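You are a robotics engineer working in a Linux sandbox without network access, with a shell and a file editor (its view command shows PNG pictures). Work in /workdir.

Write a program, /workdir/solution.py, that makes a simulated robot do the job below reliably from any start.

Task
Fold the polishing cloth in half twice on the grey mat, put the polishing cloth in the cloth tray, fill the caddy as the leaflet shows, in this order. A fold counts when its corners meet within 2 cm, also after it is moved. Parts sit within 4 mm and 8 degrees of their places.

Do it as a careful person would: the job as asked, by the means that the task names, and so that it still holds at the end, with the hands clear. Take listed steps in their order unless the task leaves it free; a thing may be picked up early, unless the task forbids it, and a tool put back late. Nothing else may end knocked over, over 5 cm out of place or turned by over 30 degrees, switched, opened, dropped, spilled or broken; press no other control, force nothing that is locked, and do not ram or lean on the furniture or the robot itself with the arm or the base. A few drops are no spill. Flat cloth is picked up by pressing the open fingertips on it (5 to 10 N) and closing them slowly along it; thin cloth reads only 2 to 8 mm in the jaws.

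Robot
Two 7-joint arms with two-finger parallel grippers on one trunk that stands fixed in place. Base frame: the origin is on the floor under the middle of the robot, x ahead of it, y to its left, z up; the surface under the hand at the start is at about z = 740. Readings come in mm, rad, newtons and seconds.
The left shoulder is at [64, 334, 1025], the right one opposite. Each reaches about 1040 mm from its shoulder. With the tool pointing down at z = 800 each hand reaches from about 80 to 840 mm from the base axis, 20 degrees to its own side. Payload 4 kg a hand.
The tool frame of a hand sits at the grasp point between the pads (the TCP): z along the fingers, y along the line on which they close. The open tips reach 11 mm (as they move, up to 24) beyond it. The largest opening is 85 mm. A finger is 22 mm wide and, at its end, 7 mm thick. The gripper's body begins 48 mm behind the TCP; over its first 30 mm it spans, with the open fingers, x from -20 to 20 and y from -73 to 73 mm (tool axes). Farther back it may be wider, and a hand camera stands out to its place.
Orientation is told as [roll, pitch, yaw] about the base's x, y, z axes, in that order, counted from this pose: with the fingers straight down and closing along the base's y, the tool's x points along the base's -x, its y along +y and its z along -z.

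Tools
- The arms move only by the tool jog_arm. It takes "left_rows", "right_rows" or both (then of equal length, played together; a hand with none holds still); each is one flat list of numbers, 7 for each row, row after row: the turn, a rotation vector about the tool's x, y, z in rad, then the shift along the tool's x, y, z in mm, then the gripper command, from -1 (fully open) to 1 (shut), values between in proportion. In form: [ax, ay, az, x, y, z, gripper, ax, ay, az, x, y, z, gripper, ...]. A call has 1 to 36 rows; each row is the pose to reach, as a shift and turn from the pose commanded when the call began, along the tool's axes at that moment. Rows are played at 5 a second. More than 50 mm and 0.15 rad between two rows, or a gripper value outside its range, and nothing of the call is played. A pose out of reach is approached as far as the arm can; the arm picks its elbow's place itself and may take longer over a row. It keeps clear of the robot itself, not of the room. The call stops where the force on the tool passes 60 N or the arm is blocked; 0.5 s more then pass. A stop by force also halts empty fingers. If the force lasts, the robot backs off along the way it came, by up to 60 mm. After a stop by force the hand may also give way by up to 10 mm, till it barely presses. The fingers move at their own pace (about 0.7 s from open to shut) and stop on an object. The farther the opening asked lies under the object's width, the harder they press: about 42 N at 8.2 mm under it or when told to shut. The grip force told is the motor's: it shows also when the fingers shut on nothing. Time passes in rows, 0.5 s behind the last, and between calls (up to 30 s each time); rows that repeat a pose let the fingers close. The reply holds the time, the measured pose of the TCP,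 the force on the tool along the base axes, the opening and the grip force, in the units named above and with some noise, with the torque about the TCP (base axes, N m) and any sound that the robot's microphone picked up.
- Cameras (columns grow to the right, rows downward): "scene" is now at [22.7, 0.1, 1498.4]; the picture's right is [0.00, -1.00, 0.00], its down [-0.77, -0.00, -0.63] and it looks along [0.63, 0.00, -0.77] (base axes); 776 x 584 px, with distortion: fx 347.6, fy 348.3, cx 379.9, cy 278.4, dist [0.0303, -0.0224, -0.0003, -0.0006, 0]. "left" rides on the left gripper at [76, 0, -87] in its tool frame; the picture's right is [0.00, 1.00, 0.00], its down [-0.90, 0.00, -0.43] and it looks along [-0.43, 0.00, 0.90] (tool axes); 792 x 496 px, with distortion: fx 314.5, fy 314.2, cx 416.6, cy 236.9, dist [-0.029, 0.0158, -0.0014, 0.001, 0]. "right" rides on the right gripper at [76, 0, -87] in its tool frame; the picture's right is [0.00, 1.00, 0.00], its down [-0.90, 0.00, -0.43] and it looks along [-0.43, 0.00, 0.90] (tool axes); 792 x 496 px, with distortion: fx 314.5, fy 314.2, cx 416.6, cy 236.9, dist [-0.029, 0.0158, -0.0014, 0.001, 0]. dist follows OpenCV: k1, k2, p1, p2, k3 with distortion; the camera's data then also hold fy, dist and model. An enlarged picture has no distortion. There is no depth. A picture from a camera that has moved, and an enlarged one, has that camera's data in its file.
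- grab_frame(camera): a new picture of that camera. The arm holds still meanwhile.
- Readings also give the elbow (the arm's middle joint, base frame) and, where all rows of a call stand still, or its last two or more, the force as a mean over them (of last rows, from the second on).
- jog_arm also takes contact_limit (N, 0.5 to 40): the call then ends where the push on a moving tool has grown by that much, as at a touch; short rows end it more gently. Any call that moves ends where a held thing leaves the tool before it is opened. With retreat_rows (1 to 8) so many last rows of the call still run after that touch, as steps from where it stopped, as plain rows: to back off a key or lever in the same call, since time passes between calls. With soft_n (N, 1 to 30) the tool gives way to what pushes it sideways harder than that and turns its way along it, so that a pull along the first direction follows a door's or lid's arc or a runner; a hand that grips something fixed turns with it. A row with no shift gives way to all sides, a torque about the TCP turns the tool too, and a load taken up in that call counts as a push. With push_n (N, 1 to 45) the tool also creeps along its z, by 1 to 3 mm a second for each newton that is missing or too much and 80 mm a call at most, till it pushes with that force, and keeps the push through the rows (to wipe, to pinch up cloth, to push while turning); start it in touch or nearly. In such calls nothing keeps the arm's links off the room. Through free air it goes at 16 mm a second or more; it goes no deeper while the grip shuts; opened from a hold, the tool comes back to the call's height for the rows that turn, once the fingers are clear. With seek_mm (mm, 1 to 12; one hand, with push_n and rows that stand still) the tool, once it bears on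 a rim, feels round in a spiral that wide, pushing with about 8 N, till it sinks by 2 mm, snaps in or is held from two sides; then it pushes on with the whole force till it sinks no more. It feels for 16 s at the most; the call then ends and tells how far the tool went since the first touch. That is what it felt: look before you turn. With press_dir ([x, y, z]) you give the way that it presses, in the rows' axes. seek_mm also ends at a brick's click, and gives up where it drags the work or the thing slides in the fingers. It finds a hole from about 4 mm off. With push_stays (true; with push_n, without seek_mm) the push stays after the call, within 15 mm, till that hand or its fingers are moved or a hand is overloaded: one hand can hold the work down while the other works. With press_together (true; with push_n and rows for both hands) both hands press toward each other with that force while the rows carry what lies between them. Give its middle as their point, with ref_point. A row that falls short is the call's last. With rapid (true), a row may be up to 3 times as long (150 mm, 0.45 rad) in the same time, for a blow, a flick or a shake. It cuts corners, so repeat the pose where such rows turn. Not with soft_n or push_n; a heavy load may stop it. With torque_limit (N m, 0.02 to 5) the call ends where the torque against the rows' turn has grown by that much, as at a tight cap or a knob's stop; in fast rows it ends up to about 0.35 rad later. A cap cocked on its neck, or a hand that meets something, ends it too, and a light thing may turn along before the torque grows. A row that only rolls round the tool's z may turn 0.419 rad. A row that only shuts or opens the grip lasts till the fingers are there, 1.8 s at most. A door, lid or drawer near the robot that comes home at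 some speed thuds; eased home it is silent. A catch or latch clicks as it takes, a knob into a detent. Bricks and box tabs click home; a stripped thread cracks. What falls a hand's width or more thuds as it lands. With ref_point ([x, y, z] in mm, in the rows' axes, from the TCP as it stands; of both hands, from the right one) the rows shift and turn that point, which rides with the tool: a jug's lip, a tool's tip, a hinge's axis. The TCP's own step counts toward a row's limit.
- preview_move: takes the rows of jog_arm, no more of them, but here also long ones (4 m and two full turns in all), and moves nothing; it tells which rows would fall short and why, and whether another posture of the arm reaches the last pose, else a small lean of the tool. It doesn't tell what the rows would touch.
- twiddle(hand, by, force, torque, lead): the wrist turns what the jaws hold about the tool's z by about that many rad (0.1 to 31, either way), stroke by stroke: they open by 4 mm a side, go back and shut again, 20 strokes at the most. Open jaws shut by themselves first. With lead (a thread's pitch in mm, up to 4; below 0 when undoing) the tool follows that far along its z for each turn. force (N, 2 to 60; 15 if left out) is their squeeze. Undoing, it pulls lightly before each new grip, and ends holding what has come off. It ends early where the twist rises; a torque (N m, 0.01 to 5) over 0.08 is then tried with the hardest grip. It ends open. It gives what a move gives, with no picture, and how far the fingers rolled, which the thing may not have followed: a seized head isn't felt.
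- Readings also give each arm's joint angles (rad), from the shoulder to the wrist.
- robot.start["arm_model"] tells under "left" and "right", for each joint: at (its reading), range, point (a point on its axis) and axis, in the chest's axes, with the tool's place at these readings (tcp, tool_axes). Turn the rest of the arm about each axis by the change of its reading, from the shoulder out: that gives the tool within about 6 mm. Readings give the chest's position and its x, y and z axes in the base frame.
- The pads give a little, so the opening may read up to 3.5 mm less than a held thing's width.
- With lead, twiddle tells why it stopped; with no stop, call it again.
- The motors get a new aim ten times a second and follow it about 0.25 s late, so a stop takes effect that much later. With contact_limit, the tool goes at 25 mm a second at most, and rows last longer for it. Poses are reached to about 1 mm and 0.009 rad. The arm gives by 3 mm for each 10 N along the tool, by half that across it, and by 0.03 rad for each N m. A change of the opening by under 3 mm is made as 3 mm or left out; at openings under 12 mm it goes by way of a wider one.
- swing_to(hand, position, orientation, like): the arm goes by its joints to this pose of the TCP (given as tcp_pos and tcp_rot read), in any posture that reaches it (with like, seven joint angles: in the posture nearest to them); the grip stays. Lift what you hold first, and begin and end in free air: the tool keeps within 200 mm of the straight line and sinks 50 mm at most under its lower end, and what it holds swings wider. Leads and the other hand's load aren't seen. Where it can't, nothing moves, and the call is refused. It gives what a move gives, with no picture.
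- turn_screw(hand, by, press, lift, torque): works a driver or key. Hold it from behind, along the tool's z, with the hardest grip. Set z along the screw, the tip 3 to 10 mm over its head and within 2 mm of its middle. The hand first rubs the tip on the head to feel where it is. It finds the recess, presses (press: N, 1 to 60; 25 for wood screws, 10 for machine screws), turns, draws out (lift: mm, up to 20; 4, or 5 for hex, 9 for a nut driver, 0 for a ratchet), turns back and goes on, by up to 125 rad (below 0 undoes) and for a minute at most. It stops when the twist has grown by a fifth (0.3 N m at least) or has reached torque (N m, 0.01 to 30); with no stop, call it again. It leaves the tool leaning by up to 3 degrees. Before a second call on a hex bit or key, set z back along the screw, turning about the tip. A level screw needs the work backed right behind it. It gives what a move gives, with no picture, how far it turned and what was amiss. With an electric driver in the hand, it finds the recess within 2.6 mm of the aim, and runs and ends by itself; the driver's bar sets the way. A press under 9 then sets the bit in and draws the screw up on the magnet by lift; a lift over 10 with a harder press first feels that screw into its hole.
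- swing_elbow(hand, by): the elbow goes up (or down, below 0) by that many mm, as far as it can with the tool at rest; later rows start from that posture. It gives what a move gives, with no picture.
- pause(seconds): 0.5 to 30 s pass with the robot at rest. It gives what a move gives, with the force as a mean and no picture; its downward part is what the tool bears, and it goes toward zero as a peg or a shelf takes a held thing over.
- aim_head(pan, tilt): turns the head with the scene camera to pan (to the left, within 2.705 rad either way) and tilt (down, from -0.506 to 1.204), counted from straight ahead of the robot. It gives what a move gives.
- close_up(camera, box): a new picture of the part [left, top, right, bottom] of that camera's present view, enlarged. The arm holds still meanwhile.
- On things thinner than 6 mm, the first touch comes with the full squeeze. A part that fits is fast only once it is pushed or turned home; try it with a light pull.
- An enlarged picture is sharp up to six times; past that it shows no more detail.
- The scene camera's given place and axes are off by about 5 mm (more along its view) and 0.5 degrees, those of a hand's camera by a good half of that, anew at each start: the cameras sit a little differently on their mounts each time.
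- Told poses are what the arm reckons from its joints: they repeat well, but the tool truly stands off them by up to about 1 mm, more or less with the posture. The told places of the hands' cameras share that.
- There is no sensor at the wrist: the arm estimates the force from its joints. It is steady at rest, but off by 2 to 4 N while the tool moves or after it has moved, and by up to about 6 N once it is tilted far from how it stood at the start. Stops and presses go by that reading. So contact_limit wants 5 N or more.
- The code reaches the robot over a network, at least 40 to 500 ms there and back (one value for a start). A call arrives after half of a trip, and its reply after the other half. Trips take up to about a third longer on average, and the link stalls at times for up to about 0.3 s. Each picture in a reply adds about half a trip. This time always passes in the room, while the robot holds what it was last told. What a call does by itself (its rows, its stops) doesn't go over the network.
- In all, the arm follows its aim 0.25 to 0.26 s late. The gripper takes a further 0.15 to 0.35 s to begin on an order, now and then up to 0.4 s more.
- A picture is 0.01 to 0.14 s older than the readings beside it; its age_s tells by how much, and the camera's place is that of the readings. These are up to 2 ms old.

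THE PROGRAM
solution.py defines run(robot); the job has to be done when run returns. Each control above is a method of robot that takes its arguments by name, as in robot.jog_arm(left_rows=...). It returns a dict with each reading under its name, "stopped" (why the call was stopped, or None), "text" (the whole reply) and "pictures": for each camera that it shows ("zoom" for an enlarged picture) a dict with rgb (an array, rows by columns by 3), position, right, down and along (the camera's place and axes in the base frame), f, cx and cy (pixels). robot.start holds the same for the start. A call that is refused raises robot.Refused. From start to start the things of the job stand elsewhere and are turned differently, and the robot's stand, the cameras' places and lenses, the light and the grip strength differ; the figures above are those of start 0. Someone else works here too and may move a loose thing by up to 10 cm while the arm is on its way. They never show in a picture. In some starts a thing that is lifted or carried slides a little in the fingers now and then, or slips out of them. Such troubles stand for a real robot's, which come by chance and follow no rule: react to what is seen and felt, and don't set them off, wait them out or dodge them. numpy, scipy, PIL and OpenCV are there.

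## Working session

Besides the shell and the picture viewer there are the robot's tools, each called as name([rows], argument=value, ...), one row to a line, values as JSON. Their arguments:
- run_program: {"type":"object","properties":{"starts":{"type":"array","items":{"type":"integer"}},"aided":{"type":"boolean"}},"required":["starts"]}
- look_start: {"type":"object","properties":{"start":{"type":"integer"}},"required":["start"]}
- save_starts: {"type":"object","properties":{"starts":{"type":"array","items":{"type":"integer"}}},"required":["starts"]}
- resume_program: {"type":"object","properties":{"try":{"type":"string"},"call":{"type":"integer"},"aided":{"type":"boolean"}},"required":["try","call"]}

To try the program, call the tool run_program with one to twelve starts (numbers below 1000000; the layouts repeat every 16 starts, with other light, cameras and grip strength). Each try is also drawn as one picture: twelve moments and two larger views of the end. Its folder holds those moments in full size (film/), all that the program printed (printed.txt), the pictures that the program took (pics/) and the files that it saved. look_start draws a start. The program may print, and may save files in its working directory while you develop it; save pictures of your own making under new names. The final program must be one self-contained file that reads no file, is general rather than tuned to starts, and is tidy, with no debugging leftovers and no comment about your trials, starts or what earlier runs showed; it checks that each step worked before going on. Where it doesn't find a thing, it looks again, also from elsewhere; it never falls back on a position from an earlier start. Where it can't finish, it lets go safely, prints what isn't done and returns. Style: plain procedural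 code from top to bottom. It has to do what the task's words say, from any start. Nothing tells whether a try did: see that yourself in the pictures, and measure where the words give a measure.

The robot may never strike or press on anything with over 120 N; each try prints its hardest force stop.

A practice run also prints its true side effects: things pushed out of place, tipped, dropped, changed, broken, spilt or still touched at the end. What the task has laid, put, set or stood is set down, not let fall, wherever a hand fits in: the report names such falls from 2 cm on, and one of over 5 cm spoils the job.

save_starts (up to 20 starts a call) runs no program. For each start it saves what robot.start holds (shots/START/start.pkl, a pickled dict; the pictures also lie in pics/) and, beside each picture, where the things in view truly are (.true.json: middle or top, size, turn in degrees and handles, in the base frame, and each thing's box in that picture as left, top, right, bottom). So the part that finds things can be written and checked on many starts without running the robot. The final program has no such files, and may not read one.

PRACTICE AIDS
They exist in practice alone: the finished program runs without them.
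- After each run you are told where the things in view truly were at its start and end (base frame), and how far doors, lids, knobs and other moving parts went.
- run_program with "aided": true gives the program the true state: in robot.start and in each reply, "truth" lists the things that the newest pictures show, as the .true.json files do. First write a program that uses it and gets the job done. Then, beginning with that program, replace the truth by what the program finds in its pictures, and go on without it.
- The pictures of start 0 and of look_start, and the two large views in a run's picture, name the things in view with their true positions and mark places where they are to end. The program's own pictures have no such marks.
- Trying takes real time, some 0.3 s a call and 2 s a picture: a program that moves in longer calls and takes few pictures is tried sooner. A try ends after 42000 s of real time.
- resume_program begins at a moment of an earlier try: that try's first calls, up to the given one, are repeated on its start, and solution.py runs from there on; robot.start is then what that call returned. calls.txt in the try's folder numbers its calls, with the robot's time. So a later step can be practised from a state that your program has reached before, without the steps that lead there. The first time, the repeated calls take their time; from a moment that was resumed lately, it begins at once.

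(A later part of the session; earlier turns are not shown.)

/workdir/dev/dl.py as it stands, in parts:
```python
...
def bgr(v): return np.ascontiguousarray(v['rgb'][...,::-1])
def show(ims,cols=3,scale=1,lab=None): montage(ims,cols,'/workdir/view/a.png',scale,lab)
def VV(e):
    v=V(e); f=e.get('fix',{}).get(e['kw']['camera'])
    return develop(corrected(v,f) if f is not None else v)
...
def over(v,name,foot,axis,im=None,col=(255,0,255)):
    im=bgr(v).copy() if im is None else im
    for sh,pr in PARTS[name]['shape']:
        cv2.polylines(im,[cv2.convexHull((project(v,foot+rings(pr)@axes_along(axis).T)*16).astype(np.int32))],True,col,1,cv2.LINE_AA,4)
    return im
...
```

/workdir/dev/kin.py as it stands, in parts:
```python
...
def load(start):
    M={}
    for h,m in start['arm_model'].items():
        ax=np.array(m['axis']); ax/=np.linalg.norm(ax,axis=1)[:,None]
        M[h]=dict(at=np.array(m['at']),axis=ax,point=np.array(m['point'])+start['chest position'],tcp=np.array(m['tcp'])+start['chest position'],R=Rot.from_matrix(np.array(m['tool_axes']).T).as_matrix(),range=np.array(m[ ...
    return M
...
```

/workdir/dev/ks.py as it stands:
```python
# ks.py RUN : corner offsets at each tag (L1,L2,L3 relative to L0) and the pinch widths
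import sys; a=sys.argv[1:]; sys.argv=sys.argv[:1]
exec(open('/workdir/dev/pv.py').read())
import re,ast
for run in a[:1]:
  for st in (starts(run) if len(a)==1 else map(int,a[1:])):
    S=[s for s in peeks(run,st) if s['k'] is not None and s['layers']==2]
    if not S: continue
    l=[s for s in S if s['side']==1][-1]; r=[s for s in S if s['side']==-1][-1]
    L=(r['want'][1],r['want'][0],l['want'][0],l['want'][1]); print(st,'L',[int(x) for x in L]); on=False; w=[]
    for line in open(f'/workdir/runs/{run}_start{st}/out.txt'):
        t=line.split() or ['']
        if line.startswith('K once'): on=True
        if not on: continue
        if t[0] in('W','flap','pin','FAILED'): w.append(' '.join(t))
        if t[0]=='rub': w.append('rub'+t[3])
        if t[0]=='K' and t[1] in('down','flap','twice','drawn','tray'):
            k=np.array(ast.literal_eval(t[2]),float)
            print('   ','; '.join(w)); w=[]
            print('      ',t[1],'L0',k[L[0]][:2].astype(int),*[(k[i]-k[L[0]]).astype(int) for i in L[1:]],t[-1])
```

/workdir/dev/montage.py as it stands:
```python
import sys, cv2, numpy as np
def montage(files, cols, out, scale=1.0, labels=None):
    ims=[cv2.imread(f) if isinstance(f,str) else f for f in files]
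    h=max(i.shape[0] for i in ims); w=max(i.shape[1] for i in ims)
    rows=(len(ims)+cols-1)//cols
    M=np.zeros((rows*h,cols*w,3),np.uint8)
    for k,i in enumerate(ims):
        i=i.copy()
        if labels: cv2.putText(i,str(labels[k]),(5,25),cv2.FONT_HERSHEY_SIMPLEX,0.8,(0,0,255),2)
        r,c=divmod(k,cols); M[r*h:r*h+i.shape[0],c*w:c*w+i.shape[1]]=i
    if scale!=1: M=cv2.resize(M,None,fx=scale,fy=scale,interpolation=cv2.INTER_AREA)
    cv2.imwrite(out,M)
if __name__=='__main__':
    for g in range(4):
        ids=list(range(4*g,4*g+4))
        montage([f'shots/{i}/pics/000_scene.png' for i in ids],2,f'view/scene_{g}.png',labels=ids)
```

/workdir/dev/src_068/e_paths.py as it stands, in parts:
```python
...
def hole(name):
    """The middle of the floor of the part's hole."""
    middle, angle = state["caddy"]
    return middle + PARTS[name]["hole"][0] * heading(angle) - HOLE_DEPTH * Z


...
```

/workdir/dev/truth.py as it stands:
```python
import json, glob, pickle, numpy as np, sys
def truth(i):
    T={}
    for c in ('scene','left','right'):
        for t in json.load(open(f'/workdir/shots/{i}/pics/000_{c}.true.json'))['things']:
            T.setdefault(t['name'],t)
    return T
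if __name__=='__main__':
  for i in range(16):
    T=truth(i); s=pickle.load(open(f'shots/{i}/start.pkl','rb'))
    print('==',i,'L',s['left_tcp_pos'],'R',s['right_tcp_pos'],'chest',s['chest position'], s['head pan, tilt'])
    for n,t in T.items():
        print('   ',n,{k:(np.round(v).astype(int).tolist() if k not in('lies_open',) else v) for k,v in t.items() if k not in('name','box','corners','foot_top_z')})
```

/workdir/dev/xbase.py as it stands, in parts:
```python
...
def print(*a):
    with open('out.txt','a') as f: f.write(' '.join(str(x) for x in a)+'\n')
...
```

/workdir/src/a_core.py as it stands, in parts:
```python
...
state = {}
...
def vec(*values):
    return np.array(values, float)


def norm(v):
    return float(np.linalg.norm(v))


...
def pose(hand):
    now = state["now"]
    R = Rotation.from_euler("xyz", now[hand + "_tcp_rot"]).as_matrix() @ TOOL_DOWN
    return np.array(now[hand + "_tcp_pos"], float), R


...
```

```bash
cd /workdir; python3 dev/ks.py 068 1427 1428 1430 1436 1438 1439; grep -c FAILED runs/068_start*/out.txt; grep -h FAILED runs/068_start*/out.txt | sort | uniq -c
```

```text
1427 L [2, 1, 0, 3]
    W 2 7.70; W 2 4.10; W 6.80 3.60
       down L0 [  -9 -159] [-7 21  7] [ 8 49 34] [ 9 69 23] 73.30
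    flap 0
       flap L0 [ -12 -159] [-5 21  6] [12  1 24] [ 0 20 23] 31.80
    pin [-3.2, 0.8, 9.3]; flap 0
       flap L0 [ -12 -159] [-5 19 10] [  4 -12   3] [-1  9 14] 33.00
    pin [-1.3, 1.8, 9.0]; rub[0,-18,0]; rub[1,-17,-0]; rub[4.44,0.16,0]; rub[1,-17,0]
       twice L0 [ -12 -159] [-9 13  8] [  8 -28   0] [-3 -8 12] 45.10
    W 4 4.80
       drawn L0 [ 88 260] [-4  9  7] [ 19 -16   8] [ 9 -1 12] 34.00
    
       tray L0 [ 88 260] [-4  9  7] [ 19 -16   6] [ 9 -1 11] 34.00
1428 L [1, 2, 3, 0]
    W 2 4.80; W 2 2.40; W 2 3.20; W 2.40 3.20
       down L0 [  20 -132] [10 -2  0] [36 23 48] [42 56 41] 81.10
    flap 0
       flap L0 [  20 -132] [ 7 -3 -2] [ 29 -10  -6] [14 -1 20] 31.30
    pin [-1.8, -0.3, 5.9]; flap 0
       flap L0 [  19 -133] [ 7 -4 -2] [ 30 -11  -6] [ 14 -19   8] 32.50
    
       twice L0 [  19 -133] [ 7 -4 -2] [ 30 -11  -6] [ 14 -19   8] 32.50
    W 4 4.00
       drawn L0 [ 89 265] [ 4 -3 -1] [ 29 -24  -7] [ 19 -12   8] 38.30
    rub[-0,12,0]; rub[-16,-0,0]
       tray L0 [ 87 263] [ 4 -1  0] [ 29 -22  -5] [ 8 -7  6] 36.70
1430 L [0, 1, 2, 3]
    W 2 5.00; W 2 5.80; W 2.50 3.20
       down L0 [  -2 -159] [-5  6  6] [17 59 40] [ 8 63 36] 73.30
    flap 8
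       flap L0 [  -3 -160] [-5  6  1] [ 4 -1  9] [ 2 15 16] 22.00
    pin [-0.5, 0.4, 11.6]; flap 0
       flap L0 [  -5 -155] [-5  3  0] [ 3 -2  9] [10  2  9] 17.50
    pin [-2.9, 4.1, 12.1]; rub[-11,-11,0]
       twice L0 [  -5 -155] [-6  3  0] [-1 -5  7] [-1 -3  9] 11.90
    W 4 6.80; FAILED draw_into_tray the cloth slipped; W 4 4.30
       drawn L0 [ 52 245] [-4  7  2] [ 1  4 11] [-5 28  9] 29.80
    rub[4.79,0.02,0]; rub[0,-23,0]
       tray L0 [ 51 245] [-4  2  0] [  4 -15   7] [-1  3  7] 20.00
1436 L [3, 2, 1, 0]
    W 2 4.10; W 2 11.20; W 3.60 4.10
       down L0 [ -12 -138] [-3 20  0] [50 69 38] [49 70 23] 93.30
    flap 10
       flap L0 [ -15 -137] [-10  25   0] [-8  3  1] [23 -5 23] 50.20
    pin [-0.7, 3.8, 10.8]; flap 0
       flap L0 [ -15 -137] [-12  25   0] [-12   1   0] [ 2 -2 11] 32.30
    rub[6.09,-1.64,0]; pin [-1.7, 2.8, 12.0]; rub[-3,-11,0]
       twice L0 [ -15 -137] [-12  25   0] [-12   1   0] [ 2 -6 11] 35.70
    W 4 6.90
       drawn L0 [ 92 256] [-22  20   0] [-15  -4   0] [-6 -3  9] 29.70
    rub[-8,-0,0]
       tray L0 [ 92 256] [-22  20   0] [-18  -6   0] [-15  -1  10] 29.70
1438 L [3, 0, 1, 2]
    W 2 8.10; W 2 7.10; W 7.80 3.10
       down L0 [  19 -155] [ 6 17 -1] [13 75 30] [ 3 78 32] 84.40
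    flap 0
       flap L0 [  19 -156] [ 0 17  1] [-3 -7  7] [-10  21  21] 32.10
    pin [-0.9, 0.9, 11.6]; flap 0
       flap L0 [  19 -156] [-2 17  2] [-4 -6  6] [-10  14  10] 23.40
    pin [-0.2, 0.3, 10.1]; rub[2,-18,0]; rub[2,-16,-0]
       twice L0 [  19 -156] [-3 17  2] [ -6 -11   6] [-10   1   8] 28.40
    W 4 11.20
       drawn L0 [104 239] [-3 17  0] [-8 -1  7] [-12  13   9] 19.90
    rub[4.9,0.05,0]; rub[0,-9,0]; rub[4.84,0.05,0]; rub[0,-8,0]
       tray L0 [104 239] [-3 17  0] [-5 -5  6] [-9  9  8] 22.90
1439 L [2, 1, 0, 3]
    W 2 11.50; W 2 4.80; W 11.20 4.00
       down L0 [ -12 -165] [4 6 2] [ 6 47 24] [21 69 34] 79.70
    flap 0
       flap L0 [ -12 -164] [4 5 0] [ 8 15  9] [ 9 25 18] 32.10
    pin [-1.6, 1.1, 10.1]; flap 0
       flap L0 [ -13 -165] [7 7 1] [ 4 13  8] [ 3 12 10] 15.90
    pin [-3.5, -0.4, 7.4]; rub[-6,-22,0]; rub[1,-32,-0]; rub[0,-18,0]
       twice L0 [ -13 -165] [11 -5  3] [  5 -24  11] [-3 -8 15] 26.90
    W 4 8.50
       drawn L0 [ 88 267] [12 -2 10] [ 11 -11  19] [ 7  0 20] 24.60
    
       tray L0 [ 88 267] [ 7 -6  6] [ 10 -12  11] [ 6 -2 13] 19.10
runs/068_start1424/out.txt:0
runs/068_start1425/out.txt:0
runs/068_start1426/out.txt:1
runs/068_start1427/out.txt:0
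runs/068_start1428/out.txt:0
runs/068_start1430/out.txt:1
runs/068_start1431/out.txt:1
runs/068_start1433/out.txt:1
runs/068_start1434/out.txt:0
runs/068_start1436/out.txt:0
runs/068_start1438/out.txt:0
runs/068_start1439/out.txt:0
      1 FAILED draw_into_tray the cloth slipped
      1 FAILED fill_caddy the dust blower won't go into its hole
      1 FAILED make_room the jaws missed the caddy
      1 FAILED return_caddy the hand met something on its way to the caddy
```

View /workdir/runs/068_start1439/film.png

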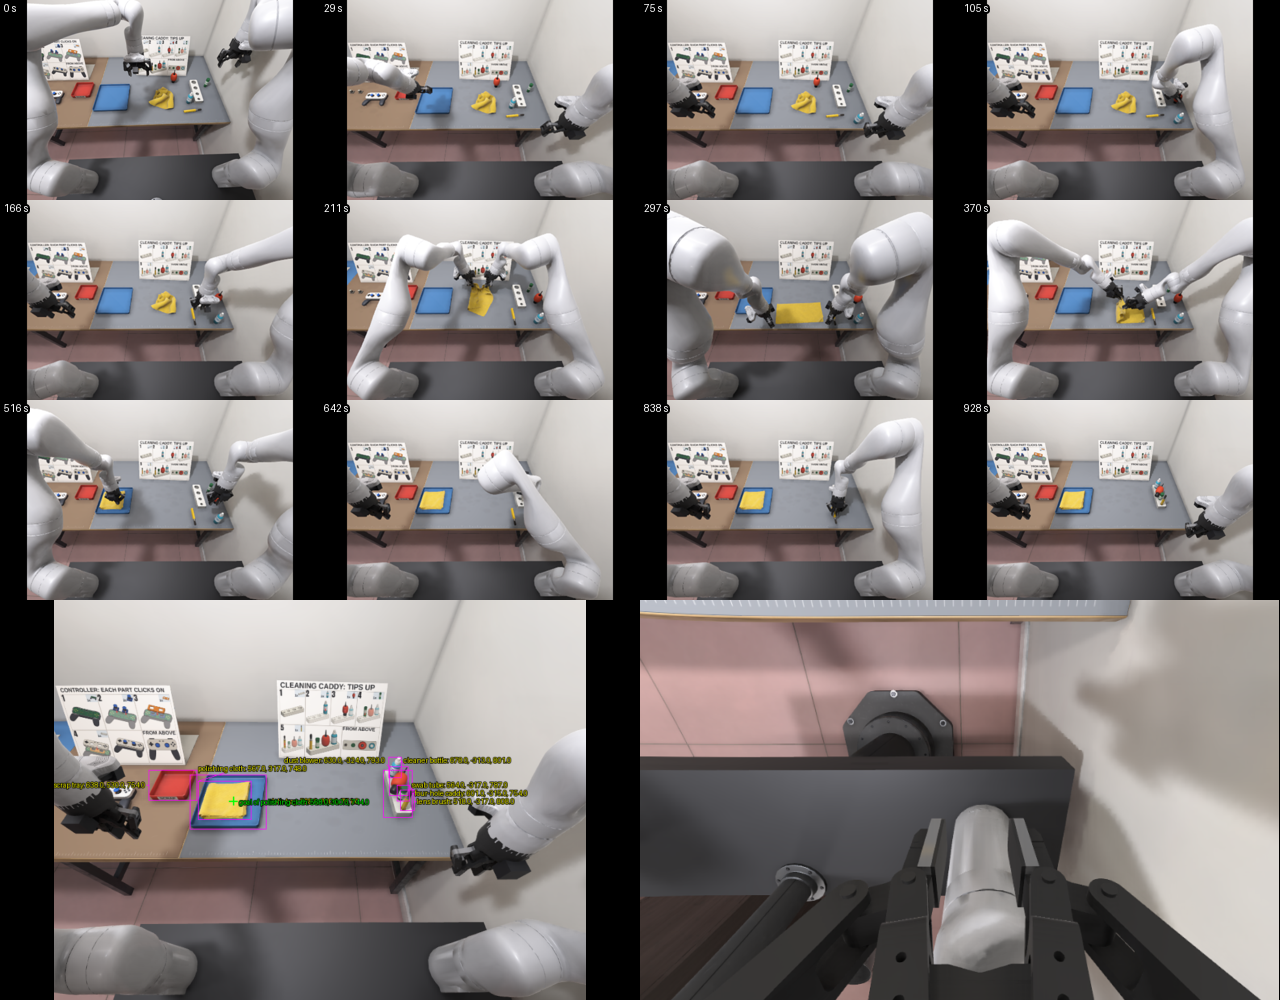

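```bash
cd /workdir; sed -n '/^K tray/,$p' runs/068_start1439/out.txt | grep -v '^#\|^go\|^caddy' | cut -c1-220 | head -70; cat > /tmp/c.py <<'E'
import sys; sys.argv=sys.argv[:1]
exec(open('/workdir/dev/dl.py').read())
Ls=load('068',1439); last=None
for e in Ls:
    t=[t for t in (e['r'].get('truth') or []) if 'blower' in t['name']]
    if t:
        k=(t[0]['centre'],t[0]['tilt'])
        if last is None or abs(k[1]-last[1])>4 or norm(vec(*k[0])-last[0])>25: print(e['n'],e['who'][:34],*k); last=k
E
python3 /tmp/c.py
```

```text
K tray [[98,255,16],[95,261,11],[88,267,5],[94,265,18]] 25.00 19.10
seated cleaner bottle [2.6,-1.38] -656.40
part cleaner bottle [395,-391,784] 1.00 -0.19 0.27
seated dust blower [2.68,1.88] -2119.40
part dust blower [551,-431,797] 1.09 0.90 0.78
seated swab tube [126,-63] 0.00
part swab tube [659,-408,782] 0.87 0.44 0.29
seated lens brush [0,0] -879.13
part lens brush [432,-238,782] 0.05 1.09 0.81
survey [] [602,-315,768] 0.02 [] [658,-406,740] [0,0,1] [397,-393,740] [0,0,1] [550,-430,740] [0,0,1] [492,-248,748] [-1,-0.01,0]
plan cleaner bottle 26.42 0 1 0 [397,-393,812] [0,0,-1] [1,0,0]
part cleaner bottle [393,-390,784] 1.06 -0.88 -1.05
took cleaner bottle [393,-390,740] [0,0,1] 33.20 15.50
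grip cleaner bottle [-1.08,3.03] -0.40 1.06 0.85
down cleaner bottle [0,0,0] [-0.18,-0.05,0.1] 33.20
seated cleaner bottle [3.96,-0.71] 0.97
seated dust blower [0.75,-0.18] -2061.51
part dust blower [552,-431,797] 1.08 0.90 0.78
seated swab tube [14,-10] -685.26
part swab tube [659,-408,782] 0.87 0.44 0.28
seated lens brush [4.03,-0.13] -872.31
part lens brush [432,-238,782] 0.05 1.09 0.81
survey [] [602,-315,768] 0.02 ['cle'] [658,-405,740] [0,0,1] [550,-430,740] [0,0,1] [492,-248,748] [-1,-0.01,0]
plan dust blower 19.06 0.75 1 0 [550,-430,799] [0.18,-0.66,-0.73] [0.19,-0.71,0.68]
part dust blower [552,-432,797] 0.96 0.67 0.52
took dust blower [553,-433,740] [0,0,1] 44.50 9.40
grip dust blower [1,-16] 1.23 -1.30 -1.69
down dust blower [0,0,0] [1,0,24] 44.50
down dust blower [-1.2,0.2,0] [-1,0,24] 44.50
down dust blower [1,-1,0] [2,-1,24] 44.50
down dust blower [-0.4,-1,0] [0,-1,24] 44.50
down dust blower [-2.2,0.8,0] [-2,1,24] 44.50
down dust blower [2,0.6,0] [2,1,24] 44.50
down dust blower [-1.8,-0.6,0] [-2,-1,24] 44.50
down dust blower [0,1.6,0] [0,2,24] 44.50
down dust blower [-2.8,0,0] [-3,1,24] 44.50
grip dust blower [0,-20] -0.86 -1.38 -1.75
down dust blower [0,0,0] [1,-0,23] 44.50
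down dust blower [-1.2,0.2,0] [-0,-0,24] 44.50
down dust blower [-0.2,1.2,0] [0,0,25] 44.00
down dust blower [-1.6,0.4,0] [-1,1,25] 44.00
down dust blower [2.2,-0.4,0] [3,-1,24] 44.00
down dust blower [1.4,1,0] [2,1,24] 44.00
down dust blower [0.4,-1.6,0] [0,-2,24] 44.00
down dust blower [-1.4,-1,0] [-1,-1,27] 44.00
down dust blower [-2.2,1.2,0] [-1,1,27] 44.00
down dust blower [-2.6,-0.2,0] [-2,-1,27] 44.00
down dust blower [1.6,-1.4,0] [2,-1,26] 44.00
down dust blower [0.6,1.8,0] [1,2,26] 44.00
down dust blower [-3.2,0.8,0] [-3,2,27] 44.00
down dust blower [-0.6,2.4,0] [-1,2,29] 44.00
down dust blower [3.4,0.6,0] [4,0,28] 44.00
down dust blower [2.4,-2.4,0] [3,-3,28] 44.00
down dust blower [-3.8,-0.2,0] [-4,-0,29] 44.00
down dust blower [-2,2.8,0] [-2,3,29] 44.00
grip dust blower [19,-134] 51.42 0.04 -1.88
down dust blower [0,0,0] [1,0,28] 44.00
down dust blower [-1.2,0.2,0] [-1,-0,28] 44.00
down dust blower [-0.4,1.2,0] [-0,1,28] 44.00
down dust blower [1.4,-1,0] [2,-1,28] 44.00
down dust blower [0.2,-1.4,0] [1,-1,27] 44.00
down dust blower [2,0.4,0] [3,0,27] 44.00
down dust blower [-1.8,0.8,0] [-2,1,28] 44.00
down dust blower [-2,-0.8,0] [-1,-1,27] 44.00
down dust blower [1.2,1.4,0] [0,2,26] 44.00
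down dust blower [0,-1.6,0] [0,-1,26] 44.00
down dust blower [2,0.4,0] [2,0,25] 44.00
down dust blower [-3,0.2,0] [-3,0,25] 44.00
down dust blower [-1.2,2,0] [-1,2,24] 44.00
down dust blower [-2.6,1.8,0] [-3,2,24] 44.00
1 get_ready<succeeds<attempt<succeed [711.0, -158.0, 804.0] 0
41 go<travel<set_down [647.0, -157.0, 1015.0] 0
42 swing<travel<set_down<shift_part [552.0, -287.0, 1015.0] 0
43 go<travel<set_down [552.0, -433.0, 826.0] 1
277 go<travel<bring_over_hole [552.0, -286.0, 1014.0] 0
278 swing<travel<bring_over_hole<inser [618.0, -287.0, 1013.0] 1
279 go<travel<bring_over_hole [619.0, -315.0, 851.0] 1
295 feel_for_hole<insert<fill_hole [618.0, -316.0, 832.0] 6
301 go<travel<bring_over_hole [616.0, -288.0, 1014.0] 8
303 go<travel<bring_over_hole [620.0, -314.0, 851.0] 7
317 feel_for_hole<insert<fill_hole [621.0, -314.0, 831.0] 12
327 feel_for_hole<insert<fill_hole [623.0, -317.0, 831.0] 18
343 go<travel<bring_over_hole [619.0, -287.0, 1008.0] 22
345 go<travel<bring_over_hole [622.0, -316.0, 846.0] 22
358 feel_for_hole<insert<fill_hole [624.0, -315.0, 834.0] 27
365 feel_for_hole<insert<fill_hole [624.0, -315.0, 829.0] 33
375 feel_for_hole<insert<fill_hole [622.0, -314.0, 826.0] 38
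381 feel_for_hole<insert<fill_hole [628.0, -315.0, 823.0] 44
387 feel_for_hole<insert<fill_hole [623.0, -316.0, 819.0] 51
388 feel_for_hole<insert<fill_hole [625.0, -317.0, 801.0] 72
389 let_go<insert<fill_hole [630.0, -319.0, 792.0] 86
405 feel_for_hole<insert<fill_hole [629.0, -324.0, 794.0] 79
```

```bash
cd /workdir; sed -n '/^K tray/,$p' runs/068_start1439/out.txt | grep  '^seated dust\|^survey\|^part dust' | tail -8| cut -c1-220; grep -h '^grip dust\|^took dust' runs/068_start*/out.txt | cut -c1-100 | head -50; cat > /tmp/c.py <<'E'
import sys; sys.argv=sys.argv[:1]
exec(open('/workdir/dev/dl.py').read())
import pickle
Ls=load('068',1439); ims=[]
P=[e for e in Ls if 'pic' in e and 270<e['n']<283]+[e for e in Ls if 'pic' in e and e['n']>388][:2]
for e in P:
    v=VV(e); state.update(pickle.loads(e['state'])); im=bgr(v).copy()
    t=[t for t in (e['r'].get('truth') or []) if 'blower' in t['name']]
    print(e['n'],e['who'][:30],e['kw'],t and t[0]['centre'])
    if state['held']:
        p,R=state['aim']['right']; _,f,a=state['held']; im=over(v,'dust blower',p+R@f,R@a,im)
    ims.append(cv2.resize(im,(int(im.shape[1]*420/im.shape[0]),420))[:,:640])
show([cv2.copyMakeBorder(i,0,0,0,640-i.shape[1],0) for i in ims],3,0.7)
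E
python3 /tmp/c.py; sed -n 1,186p src/d_things.py
```

```text
survey [] [602,-315,768] 0.02 ['cle'] [658,-405,740] [0,0,1] [550,-430,740] [0,0,1] [492,-248,748] [-1,-0.01,0]
part dust blower [552,-432,797] 0.96 0.67 0.52
seated dust blower [-2.94,1.98] 0.66
survey [] [601,-314,768] 0.03 ['cle', 'dus'] [658,-406,740] [0,0,1] [492,-248,748] [-1,-0.01,0]
seated dust blower [-0.07,-0.65] 0.67
survey [] [601,-315,768] 0.02 ['cle', 'dus', 'swa'] [492,-248,748] [-1,-0.01,0]
seated dust blower [2.6,-2.02] 0.72
survey [] [600,-314,768] 0.02 ['cle', 'dus', 'len', 'swa']
took dust blower [617,-461,740] [0,0,1] 44.50 12.50
grip dust blower [0.26,-0.83] 0.14 1.17 1.16
took dust blower [334,-321,740] [0,0,1] 44.50 9.00
grip dust blower [1.76,-1.94] -1.49 0.83 0.78
took dust blower [493,-417,740] [0,0,1] 43.50 11.80
grip dust blower [1.65,-3.61] 1.47 1.27 1.00
grip dust blower [0.99,-3.88] -2.49 1.12 0.91
grip dust blower [1.28,-2.93] -3.23 1.10 0.90
took dust blower [574,-247,740] [0,0,1] 43.20 12.80
grip dust blower [1.8,0.65] 0.30 1.45 1.30
took dust blower [868,-441,740] [0,0,1] 43.20 11.10
grip dust blower [-0,-12] 1.07 -1.07 -1.36
took dust blower [705,-438,740] [0,0,1] 44.00 9.30
grip dust blower [-0.13,-1.81] 0.89 1.22 1.18
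took dust blower [376,-82,740] [0,0,1] 43.90 8.40
took dust blower [461,-414,740] [0,0,1] 43.90 8.40
grip dust blower [4,-27] 42.89 -0.86 -1.28
took dust blower [567,-427,740] [0,0,1] 44.00 8.20
grip dust blower [-0.15,-3.45] -0.71 0.75 0.61
took dust blower [673,-357,740] [0,0,1] 44.00 11.70
grip dust blower [1.25,-3.73] -1.17 1.54 1.44
took dust blower [742,-465,740] [0,0,1] 44.50 10.70
grip dust blower [-2,-15] -0.63 -0.23 -0.55
took dust blower [644,-396,740] [0,0,1] 44.00 11.50
grip dust blower [1,-7] 1.22 0.78 0.47
took dust blower [504,-362,740] [0,0,1] 44.00 9.40
grip dust blower [0.51,-2.05] 0.37 1.55 1.49
took dust blower [712,-158,740] [0,0,1] 44.00 9.10
took dust blower [553,-433,740] [0,0,1] 44.50 9.40
grip dust blower [1,-16] 1.23 -1.30 -1.69
grip dust blower [0,-20] -0.86 -1.38 -1.75
grip dust blower [19,-134] 51.42 0.04 -1.88
272 <genexpr><take<fill_hole {'camera': 'right', 'box': [190, 188, 643, 472]} [552.0, -432.0, 804.0]
280 bring_over_hole<insert<fill_ho {'camera': 'scene', 'box': [415, 197, 594, 332]} [619.0, -314.0, 851.0]
281 bring_over_hole<insert<fill_ho {'camera': 'right', 'box': [77, 68, 759, 496]} [619.0, -314.0, 851.0]
394 survey<fill_caddy<succeeds {'camera': 'scene', 'box': [275, 169, 624, 432]} [630.0, -319.0, 792.0]
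396 <genexpr><take<fill_hole {'camera': 'right', 'box': [196, 70, 637, 347]} [630.0, -319.0, 792.0]


# ---------------------------------------------------------------- finding the things

def axes_along(axis):
    """A rotation whose z lies along axis."""
    x = unit(np.cross(axis, Y if abs(axis[1]) < 0.8 else Z))
    return np.column_stack([x, np.cross(axis, x), axis])


def rings(profile):
    turn = np.linspace(0, 2 * np.pi, 20, endpoint=False)
    return np.vstack([np.column_stack([r * np.cos(turn), r * np.sin(turn), h + 0 * turn]) for h, r in profile])


def rounded(half_x, half_y, radius, z):
    turn = np.concatenate([np.linspace(k, k + 1, 4) for k in range(4)]) * np.pi / 2
    signs = np.repeat([(1, 1), (-1, 1), (-1, -1), (1, -1)], 4, axis=0)
    flat = signs * vec(half_x - radius, half_y - radius) + radius * np.column_stack([np.cos(turn), np.sin(turn)])
    return np.column_stack([flat, np.full(16, z)])


def matcher(view, colour, pieces, pixels, margin, area=np.inf, floor=0.0):
    """A score from 0 to 1 for how well a model, put at a place and turned, covers a patch of its colour.

    The model is a row of convex pieces along its z, each coloured, black, white or of no sure shade.
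    """
    low = np.maximum(pixels.min(axis=0) - margin, 0).astype(int)
    high = (pixels.max(axis=0) + margin).astype(int)
    window = np.s_[low[1]:high[1], low[0]:high[0]]
    own, value = evidence(view, colour)[window], view["value"][window]
    dark = np.clip((0.65 - value) / 0.15, -1, 1) * (own < 0.3)
    white = np.clip((value - 1.1) / 0.15, -1, 1) * (own < 0)
    shades = ("background", "colour", "black", "white", "unsure")
    gains = np.stack([0 * own, own, 0.4 * dark, 0.2 * white, 0.4 * np.maximum(own, 0)]).astype(np.float32)
    shrink = min(1.0, 200 / max(own.shape))
    gains = np.stack([cv2.resize(gain, None, fx=shrink, fy=shrink, interpolation=cv2.INTER_AREA) for gain in gains])
    total = np.clip(np.maximum(gains[1], 0).sum(), floor * shrink ** 2, area * shrink ** 2) + 1

    def score(place, R):
        canvas = np.zeros(gains.shape[1:], np.uint8)
        facing = (view["place"] - place) @ R[:, 2] > 50
        for shade, points in pieces if facing else pieces[::-1]:
            outline = (project(view, place + points @ R.T) - low + 0.5) * shrink - 0.5
            hull = cv2.convexHull(np.clip(outline * 16, -3e4, 3e4).astype(np.int32))
            cv2.fillConvexPoly(canvas, hull, shades.index(shade), shift=4)
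        return float(np.take_along_axis(gains, canvas[None], 0).sum() / total)
    return score


def part_matcher(view, name, pixels, scale, **limits):
    pieces = [(shade, rings(profile)) for shade, profile in PARTS[name]["shape"]]
    score = matcher(view, PARTS[name]["colour"], pieces, pixels, 45 * scale, **limits)
    return lambda foot, axis: score(foot, axes_along(axis))


def lying(name, x, y, angle):
    """The foot and axis of a part that lies on its side with its grip at x, y."""
    part = PARTS[name]
    axis = unit(heading(angle) + part["slope"] * Z)
    return vec(x, y, TABLE + part["width"] / 2) - part["middle"] * axis, axis


def on_mat(p, margin=0.0):
    """Whether a place is on the mat and not behind the leaflet."""
    eye, (left, right) = state["cameras"]["scene"]["place"], state["leaflet"]
    hidden = all(np.cross(unit(level(b - a)), p - a)[2] > -max(margin, 0) for a, b in ((left, right), (eye, right), (left, eye)))
    return not hidden and p[0] > state["front"] + margin and state["wall"] + margin < p[1] < state["wall"] + MAT[1]


def over_caddy(p, margin):
    middle, angle = state["caddy"]
    return np.all(np.abs((level(p) - level(middle)) @ spin(Z, angle))[:2] < vec(*CADDY[:2]) / 2 + margin)


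def find_part(view, name):
    """The part's foot and axis, standing or lying, or None if the view doesn't show it."""
    part, best = PARTS[name], (0.35, None)
    middle = unproject(view, np.array(view["rgb"].shape[1::-1]) / 2, TABLE + 40)
    bridge = int(30 * view["f"] / norm(middle - view["place"])) if part["label"] else 3
    for pixels in blobs(evidence(view, part["colour"]) > 0.3, bridge):
        if pixels.min() < 1 or np.any(pixels + 2 > view["rgb"].shape[1::-1]):
            continue
        centre = (pixels.min(axis=0) + pixels.max(axis=0)) / 2
        upright_at, flat_at = (unproject(view, centre, TABLE + z) for z in (part["middle"], part["width"] / 2))
        scale = view["f"] / ((upright_at - view["place"]) @ view["axes"][2])
        share = len(pixels) / scale ** 2 / (part["width"] * 2 * part["middle"])
        if not on_mat(upright_at, -25) or not 0.15 < share < 1.8 or np.abs(flat_at - state["tray"]).max() < TRAY[0] / 2:
            continue
        score = part_matcher(view, name, pixels, scale, area=1.1 * len(pixels))
        fits = []
        for z in (TABLE, TABLE + CADDY[2]) if over_caddy(upright_at, 35) else (TABLE,):
            q, quality = best_fit(lambda q: score(level(q, z), Z), unproject(view, centre, z + part["middle"])[:2], (5, 5))
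            if z == TABLE or over_caddy(q, 0):
                fits.append((quality + 0.03, (level(q, z), Z)))
        angle = max(np.arange(24) * np.pi / 12, key=lambda angle: score(*lying(name, *flat_at[:2], angle)))
        for flip in (0, np.pi):
            q, quality = best_fit(lambda q: score(*lying(name, *q)), (*flat_at[:2], angle + flip), (4, 4, 0.1))
            foot, axis = lying(name, *q)
            if min(foot[1], (foot + 2 * part["middle"] * axis)[1]) > state["wall"] - 8:
                fits.append((quality, (foot, axis)))
        note('part', name, upright_at, *[fit[0] for fit in fits]) #dbg
        best = max([best] + fits, key=lambda fit: fit[0])
    return best[1]


def search(view, points, outward, z, depths, angles):
    """The place, within these depths of the mat, and the turn at which a bright shape's edges show best."""
    xs, ys = state["front"] + np.arange(-100, 700, 4), state["wall"] + np.arange(-100, 1000, 4)
    cells = grid(xs, ys, z)
    slopes = np.gradient(cv2.GaussianBlur(sample(view, view["tone"], cells), (0, 0), 0.7))
    pixels = project(view, cells)
    shown = np.all((pixels > 0) & (pixels < view["rgb"].shape[1::-1]), axis=-1)
    spectra = rfft2(shown * np.array(slopes) / (np.hypot(*slopes) + 0.04))
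    allowed = (cells[..., 0] > state["front"] + depths[0]) & (cells[..., 0] < state["front"] + depths[1])
    guesses = []
    for angle in angles:
        turn, stencil = spin(Z, angle).T, np.zeros((2, len(xs), len(ys)), np.float32)
        rows, columns, _ = np.round(points @ turn / 4).astype(int).T
        stencil[:, rows, columns] = -(outward @ turn).T[:2]
        response = allowed * irfft2(np.sum(spectra * rfft2(stencil).conj(), axis=0), stencil.shape[1:])
        guesses.append((response.max(), cells.reshape(-1, 3)[response.argmax()], angle))
    return max(guesses, key=lambda guess: guess[0])[1:]


def caddy_edges():
    """Points on the edges of the caddy's top and its empty holes, and the ways off the top from them."""
    edges = [(vec(x, s * CADDY[1] / 2, 0), s * Y) for s in (1, -1) for x in np.linspace(-92, 92, 32)]
    edges += [(vec(s * CADDY[0] / 2, y, 0), s * X) for s in (1, -1) for y in np.linspace(-20, 20, 10)]
    for centre, diameter in (part["hole"] for name, part in PARTS.items() if name not in state["seated"]):
        edges += [(centre * X + heading(a) * diameter / 2, -heading(a)) for a in np.arange(24) * np.pi / 12]
    return np.swapaxes(edges, 0, 1)


def fit_caddy(view, middle, angle):
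    """Match the caddy's edges near a guess. Returns its place and how well they match."""
    points, outward = caddy_edges()

    def score(q, reach):
        turn = spin(Z, q[2]).T
        return contrast(view, view["tone"], level(q, TABLE + CADDY[2]) + points @ turn, outward @ turn, reach)

    q = (*middle[:2], angle)
    for reach in (7, 2):
        q, quality = best_fit(lambda q: score(q, reach), q, (reach / 3, reach / 3, reach / 200))
    note('caddy', q, quality) #dbg
    return (level(q, TABLE + CADDY[2]), q[2]), quality


def find_caddy(view):
    """The middle of the caddy's top and the bearing of its largest hole, or None."""
    fits, angles = [], np.arange(-45, 45) * np.pi / 45
    if "caddy" in state:
        fits.append(fit_caddy(view, *state["caddy"]))
        angles = state["caddy"][1] + (angles[25:66] if state["seated"] else angles)
    if not fits or fits[0][1] < 0.42:
        fits.append(fit_caddy(view, *search(view, *caddy_edges(), TABLE + CADDY[2], (0, 520), angles)))
    place, quality = max(fits, key=lambda fit: fit[1])
    return place if quality > 0.25 and on_mat(place[0]) and norm(place[0] - state.get("caddy", place)[0]) < 160 else None


def find_tray(view):
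    """The middle of the blue tray on the mat and its turn, or None."""
    pieces = [("colour", np.vstack([rounded(TRAY[0] / 2, TRAY[0] / 2, 10, z) for z in (0, TRAY[1])]))]
    for pixels in blobs(evidence(view, "blue") > 0.3, 5)[:3]:
        (x, y), sides, _ = cv2.minAreaRect(unproject(view, pixels, TABLE + TRAY[1] / 2)[:, :2].astype(np.float32))
        if all(0.85 < side / TRAY[0] < 1.25 for side in sides):
            score = matcher(view, "blue", pieces, pixels, 20)
            q, quality = best_fit(lambda q: score(vec(*q[:2], TABLE), spin(Z, q[2])), (x, y, 0), (4, 4, 0.03))
            note('tray', q, quality) #dbg
            return vec(*q[:2], TABLE), q[2]
    return None


def find_bounds(view, tray):
    """Note the table's front edge, the wall on the right and the foot of the leaflet."""
    def edge(places, saturation):
        return places[np.argmax(np.median(np.gradient(saturation, axis=0), axis=1))]

    xs = tray[0] - np.arange(TRAY[0] / 2 + 15, 350)
    state["front"] = front = edge(xs, sample(view, view["saturation"], grid(xs, tray[1] - np.arange(0, 600, 5), TABLE)))
    xs, ys = front + np.r_[10:80:4, 380:650:8], tray[1] + np.arange(0, 250)
    state["wall"] = edge(ys, sample(view, view["saturation"], grid(xs, ys, TABLE)).T) - MAT[1]
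    foot = np.linspace(-0.5, 0.5, 90)[:, None] * LEAFLET * Y
    middle, angle = search(view, foot, np.tile(-X, (90, 1)), TABLE, (330, 620), np.arange(-0.4, 0.41, 0.015))
    state["leaflet"] = middle + spin(Z, angle) @ foot[-1], middle + spin(Z, angle) @ foot[0]
```

View /workdir/view/a.png

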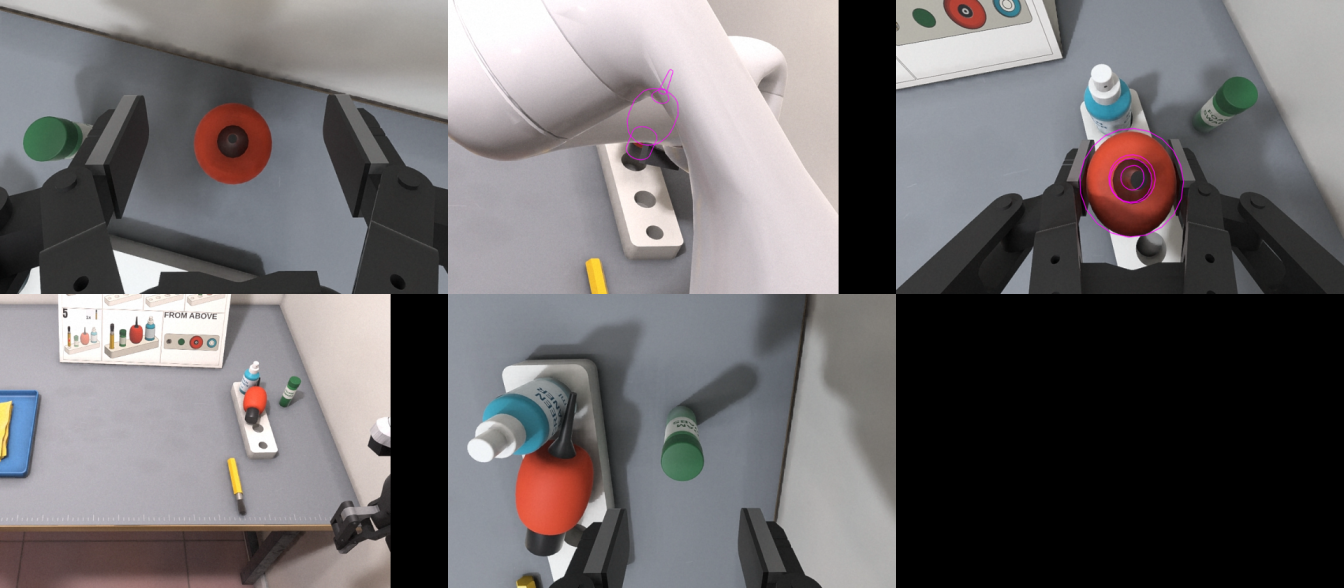

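```bash
cd /workdir; for f in runs/068_start*/out.txt; do echo $f $(grep '^down' $f | awk '{print $2}' | uniq -c | tr -s ' \n' ' '); done; cat > /tmp/c.py <<'E'
import sys; sys.argv=sys.argv[:1]
exec(open('/workdir/dev/dl.py').read())
import pickle
for st in (1439,1426):
  Ls=load('068',st); k=0
  for e in Ls:
    if 'feel_for_hole' in e['who'] and 'contact_limit' in e['kw']:
        state.update(pickle.loads(e['state']))
        if state['held'][0]!='dust blower': continue
        T={t['name']:t for t in e['r']['truth']}; b=T['dust blower']; c=T['four-hole caddy']; state['now']=e['r']; p,R=pose('right')
        k+=1
        if k<=14: print(st,e['n'],b['centre'],b['tilt'],b['yaw'],'caddy',c['centre'][:2],c['yaw'],'est foot',np.round(p+R@state['held'][1],1),'hole',np.round(hole('dust blower')[:2],1),'F',e['r']['right_wrist_force'],np.round(R[:,1],1) if k==1 else '')
E
python3 /tmp/c.py
```

```text
runs/068_start1424/out.txt 1 cleaner 1 dust 1 swab 1 lens
runs/068_start1425/out.txt 1 cleaner 1 dust 1 swab 3 lens
runs/068_start1426/out.txt 1 cleaner 66 dust 1 swab 3 lens
runs/068_start1427/out.txt 1 cleaner 1 dust 1 swab 26 lens
runs/068_start1428/out.txt 1 cleaner 1 dust 1 swab 1 lens
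runs/068_start1430/out.txt 1 cleaner 1 dust 1 swab 1 lens
runs/068_start1431/out.txt 1 cleaner 1 dust 1 swab 1 lens
runs/068_start1433/out.txt 1 cleaner 1 dust 1 swab 1 lens
runs/068_start1434/out.txt 1 cleaner 1 dust 1 swab 3 lens
runs/068_start1436/out.txt 1 cleaner 1 dust 1 swab 1 lens
runs/068_start1438/out.txt 1 cleaner 1 dust 1 swab 2 lens
runs/068_start1439/out.txt 1 cleaner 47 dust 1 swab 1 lens
1439 283 [619.0, -314.0, 832.0] 2 -39.0 caddy [602.0, -316.0] -89.0 est foot [ 620.6 -314.2  769.3] hole [ 619.9 -314.6] F [0.0, -1.5, 1.3] [-0.3 -1.  -0. ]
1439 285 [617.0, -314.0, 832.0] 2 -39.0 caddy [602.0, -316.0] -89.0 est foot [ 619.4 -314.1  769.5] hole [ 619.9 -314.6] F [0.1, -0.6, -0.1] 
1439 287 [620.0, -315.0, 831.0] 3 -39.0 caddy [602.0, -316.0] -89.0 est foot [ 621.3 -315.3  768.6] hole [ 619.9 -314.6] F [1.3, -0.9, 0.3] 
1439 289 [618.0, -316.0, 832.0] 2 -39.0 caddy [602.0, -316.0] -89.0 est foot [ 620.1 -316.3  769.2] hole [ 619.9 -314.6] F [0.5, -2.2, 0.8] 
1439 291 [617.0, -313.0, 832.0] 4 -39.0 caddy [602.0, -316.0] -89.0 est foot [ 618.3 -313.3  769.2] hole [ 619.9 -314.6] F [1.0, -1.9, -0.5] 
1439 293 [621.0, -314.0, 831.0] 5 -39.0 caddy [602.0, -316.0] -89.0 est foot [ 622.  -314.3  768.6] hole [ 619.9 -314.6] F [-0.4, -1.3, -0.2] 
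1439 295 [618.0, -316.0, 832.0] 6 -39.0 caddy [602.0, -316.0] -89.0 est foot [ 618.5 -315.7  768.9] hole [ 619.9 -314.6] F [-0.4, -0.3, -0.3] 
1439 297 [619.0, -313.0, 832.0] 7 -39.0 caddy [602.0, -316.0] -89.0 est foot [ 619.6 -312.8  768.9] hole [ 619.9 -314.6] F [0.1, -0.9, -0.2] 
1439 299 [616.0, -314.0, 832.0] 7 -39.0 caddy [602.0, -316.0] -89.0 est foot [ 617.1 -314.2  769. ] hole [ 619.9 -314.6] F [2.3, -0.8, 0.6] 
1439 307 [620.0, -315.0, 831.0] 8 -39.0 caddy [602.0, -316.0] -89.0 est foot [ 620.7 -315.1  768.5] hole [ 619.9 -314.6] F [0.0, -1.7, 0.8] 
1439 309 [619.0, -315.0, 832.0] 9 -39.0 caddy [602.0, -316.0] -89.0 est foot [ 619.5 -314.5  768.7] hole [ 619.9 -314.6] F [-0.1, -1.9, 0.6] 
1439 311 [619.0, -314.0, 832.0] 9 -41.0 caddy [602.0, -316.0] -89.0 est foot [ 619.9 -314.3  769.8] hole [ 619.9 -314.6] F [-0.1, -1.4, 0.7] 
1439 313 [618.0, -314.0, 832.0] 10 -40.0 caddy [602.0, -316.0] -89.0 est foot [ 619.2 -313.3  769.9] hole [ 619.9 -314.6] F [1.1, -1.3, 0.7] 
1439 315 [622.0, -316.0, 831.0] 11 -41.0 caddy [602.0, -316.0] -89.0 est foot [ 622.8 -315.7  768.8] hole [ 619.9 -314.6] F [1.2, -1.1, -0.2] 
1426 273 [635.0, -358.0, 831.0] 4 52.0 caddy [624.0, -371.0] -38.0 est foot [ 636.3 -358.3  765.9] hole [ 636.3 -357.7] F [0.2, 0.2, -0.2] [-0.9  0.5 -0. ]
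1426 275 [636.0, -356.0, 832.0] 4 52.0 caddy [624.0, -371.0] -38.0 est foot [ 636.5 -356.5  766.4] hole [ 636.3 -357.7] F [-1.1, -0.6, 0.4] 
1426 277 [636.0, -357.0, 832.0] 4 52.0 caddy [624.0, -371.0] -38.0 est foot [ 637.6 -357.1  766.3] hole [ 636.3 -357.7] F [-0.8, -0.5, 0.5] 
1426 279 [634.0, -359.0, 831.0] 7 51.0 caddy [624.0, -371.0] -38.0 est foot [ 634.6 -359.1  769.4] hole [ 636.3 -357.7] F [-0.9, 0.6, -0.2] 
1426 281 [635.0, -357.0, 831.0] 7 51.0 caddy [624.0, -371.0] -38.0 est foot [ 635.5 -357.1  769.9] hole [ 636.3 -357.7] F [-1.4, 0.8, 0.6] 
1426 283 [636.0, -358.0, 831.0] 7 51.0 caddy [624.0, -371.0] -38.0 est foot [ 636.7 -359.3  769.9] hole [ 636.3 -357.7] F [-1.1, 1.0, 1.5] 
1426 285 [637.0, -356.0, 832.0] 7 51.0 caddy [624.0, -371.0] -38.0 est foot [ 637.8 -356.   770.1] hole [ 636.3 -357.7] F [-1.3, 0.5, 1.2] 
1426 287 [633.0, -358.0, 831.0] 7 51.0 caddy [624.0, -371.0] -38.0 est foot [ 634.  -358.4  769.2] hole [ 636.3 -357.7] F [0.1, 0.4, 1.0] 
1426 289 [636.0, -359.0, 831.0] 7 51.0 caddy [624.0, -371.0] -38.0 est foot [ 636.5 -359.7  769.9] hole [ 636.3 -357.7] F [-0.7, 0.7, 1.2] 
1426 295 [636.0, -357.0, 831.0] 7 51.0 caddy [624.0, -371.0] -38.0 est foot [ 636.4 -357.6  769.7] hole [ 636.3 -357.7] F [-1.0, 0.4, 1.1] 
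1426 297 [637.0, -356.0, 832.0] 7 51.0 caddy [624.0, -371.0] -38.0 est foot [ 637.3 -356.7  769.9] hole [ 636.3 -357.7] F [-0.6, -0.4, 1.3] 
1426 299 [636.0, -358.0, 831.0] 8 51.0 caddy [624.0, -371.0] -38.0 est foot [ 636.5 -358.5  769.6] hole [ 636.3 -357.7] F [-0.8, 0.7, 2.2] 
1426 301 [636.0, -356.0, 831.0] 7 51.0 caddy [624.0, -371.0] -38.0 est foot [ 635.9 -356.4  769.8] hole [ 636.3 -357.7] F [-1.6, 1.2, 1.6] 
1426 303 [634.0, -357.0, 831.0] 7 51.0 caddy [624.0, -371.0] -38.0 est foot [ 634.7 -357.4  769.6] hole [ 636.3 -357.7] F [-0.5, 1.1, 2.3] 
```

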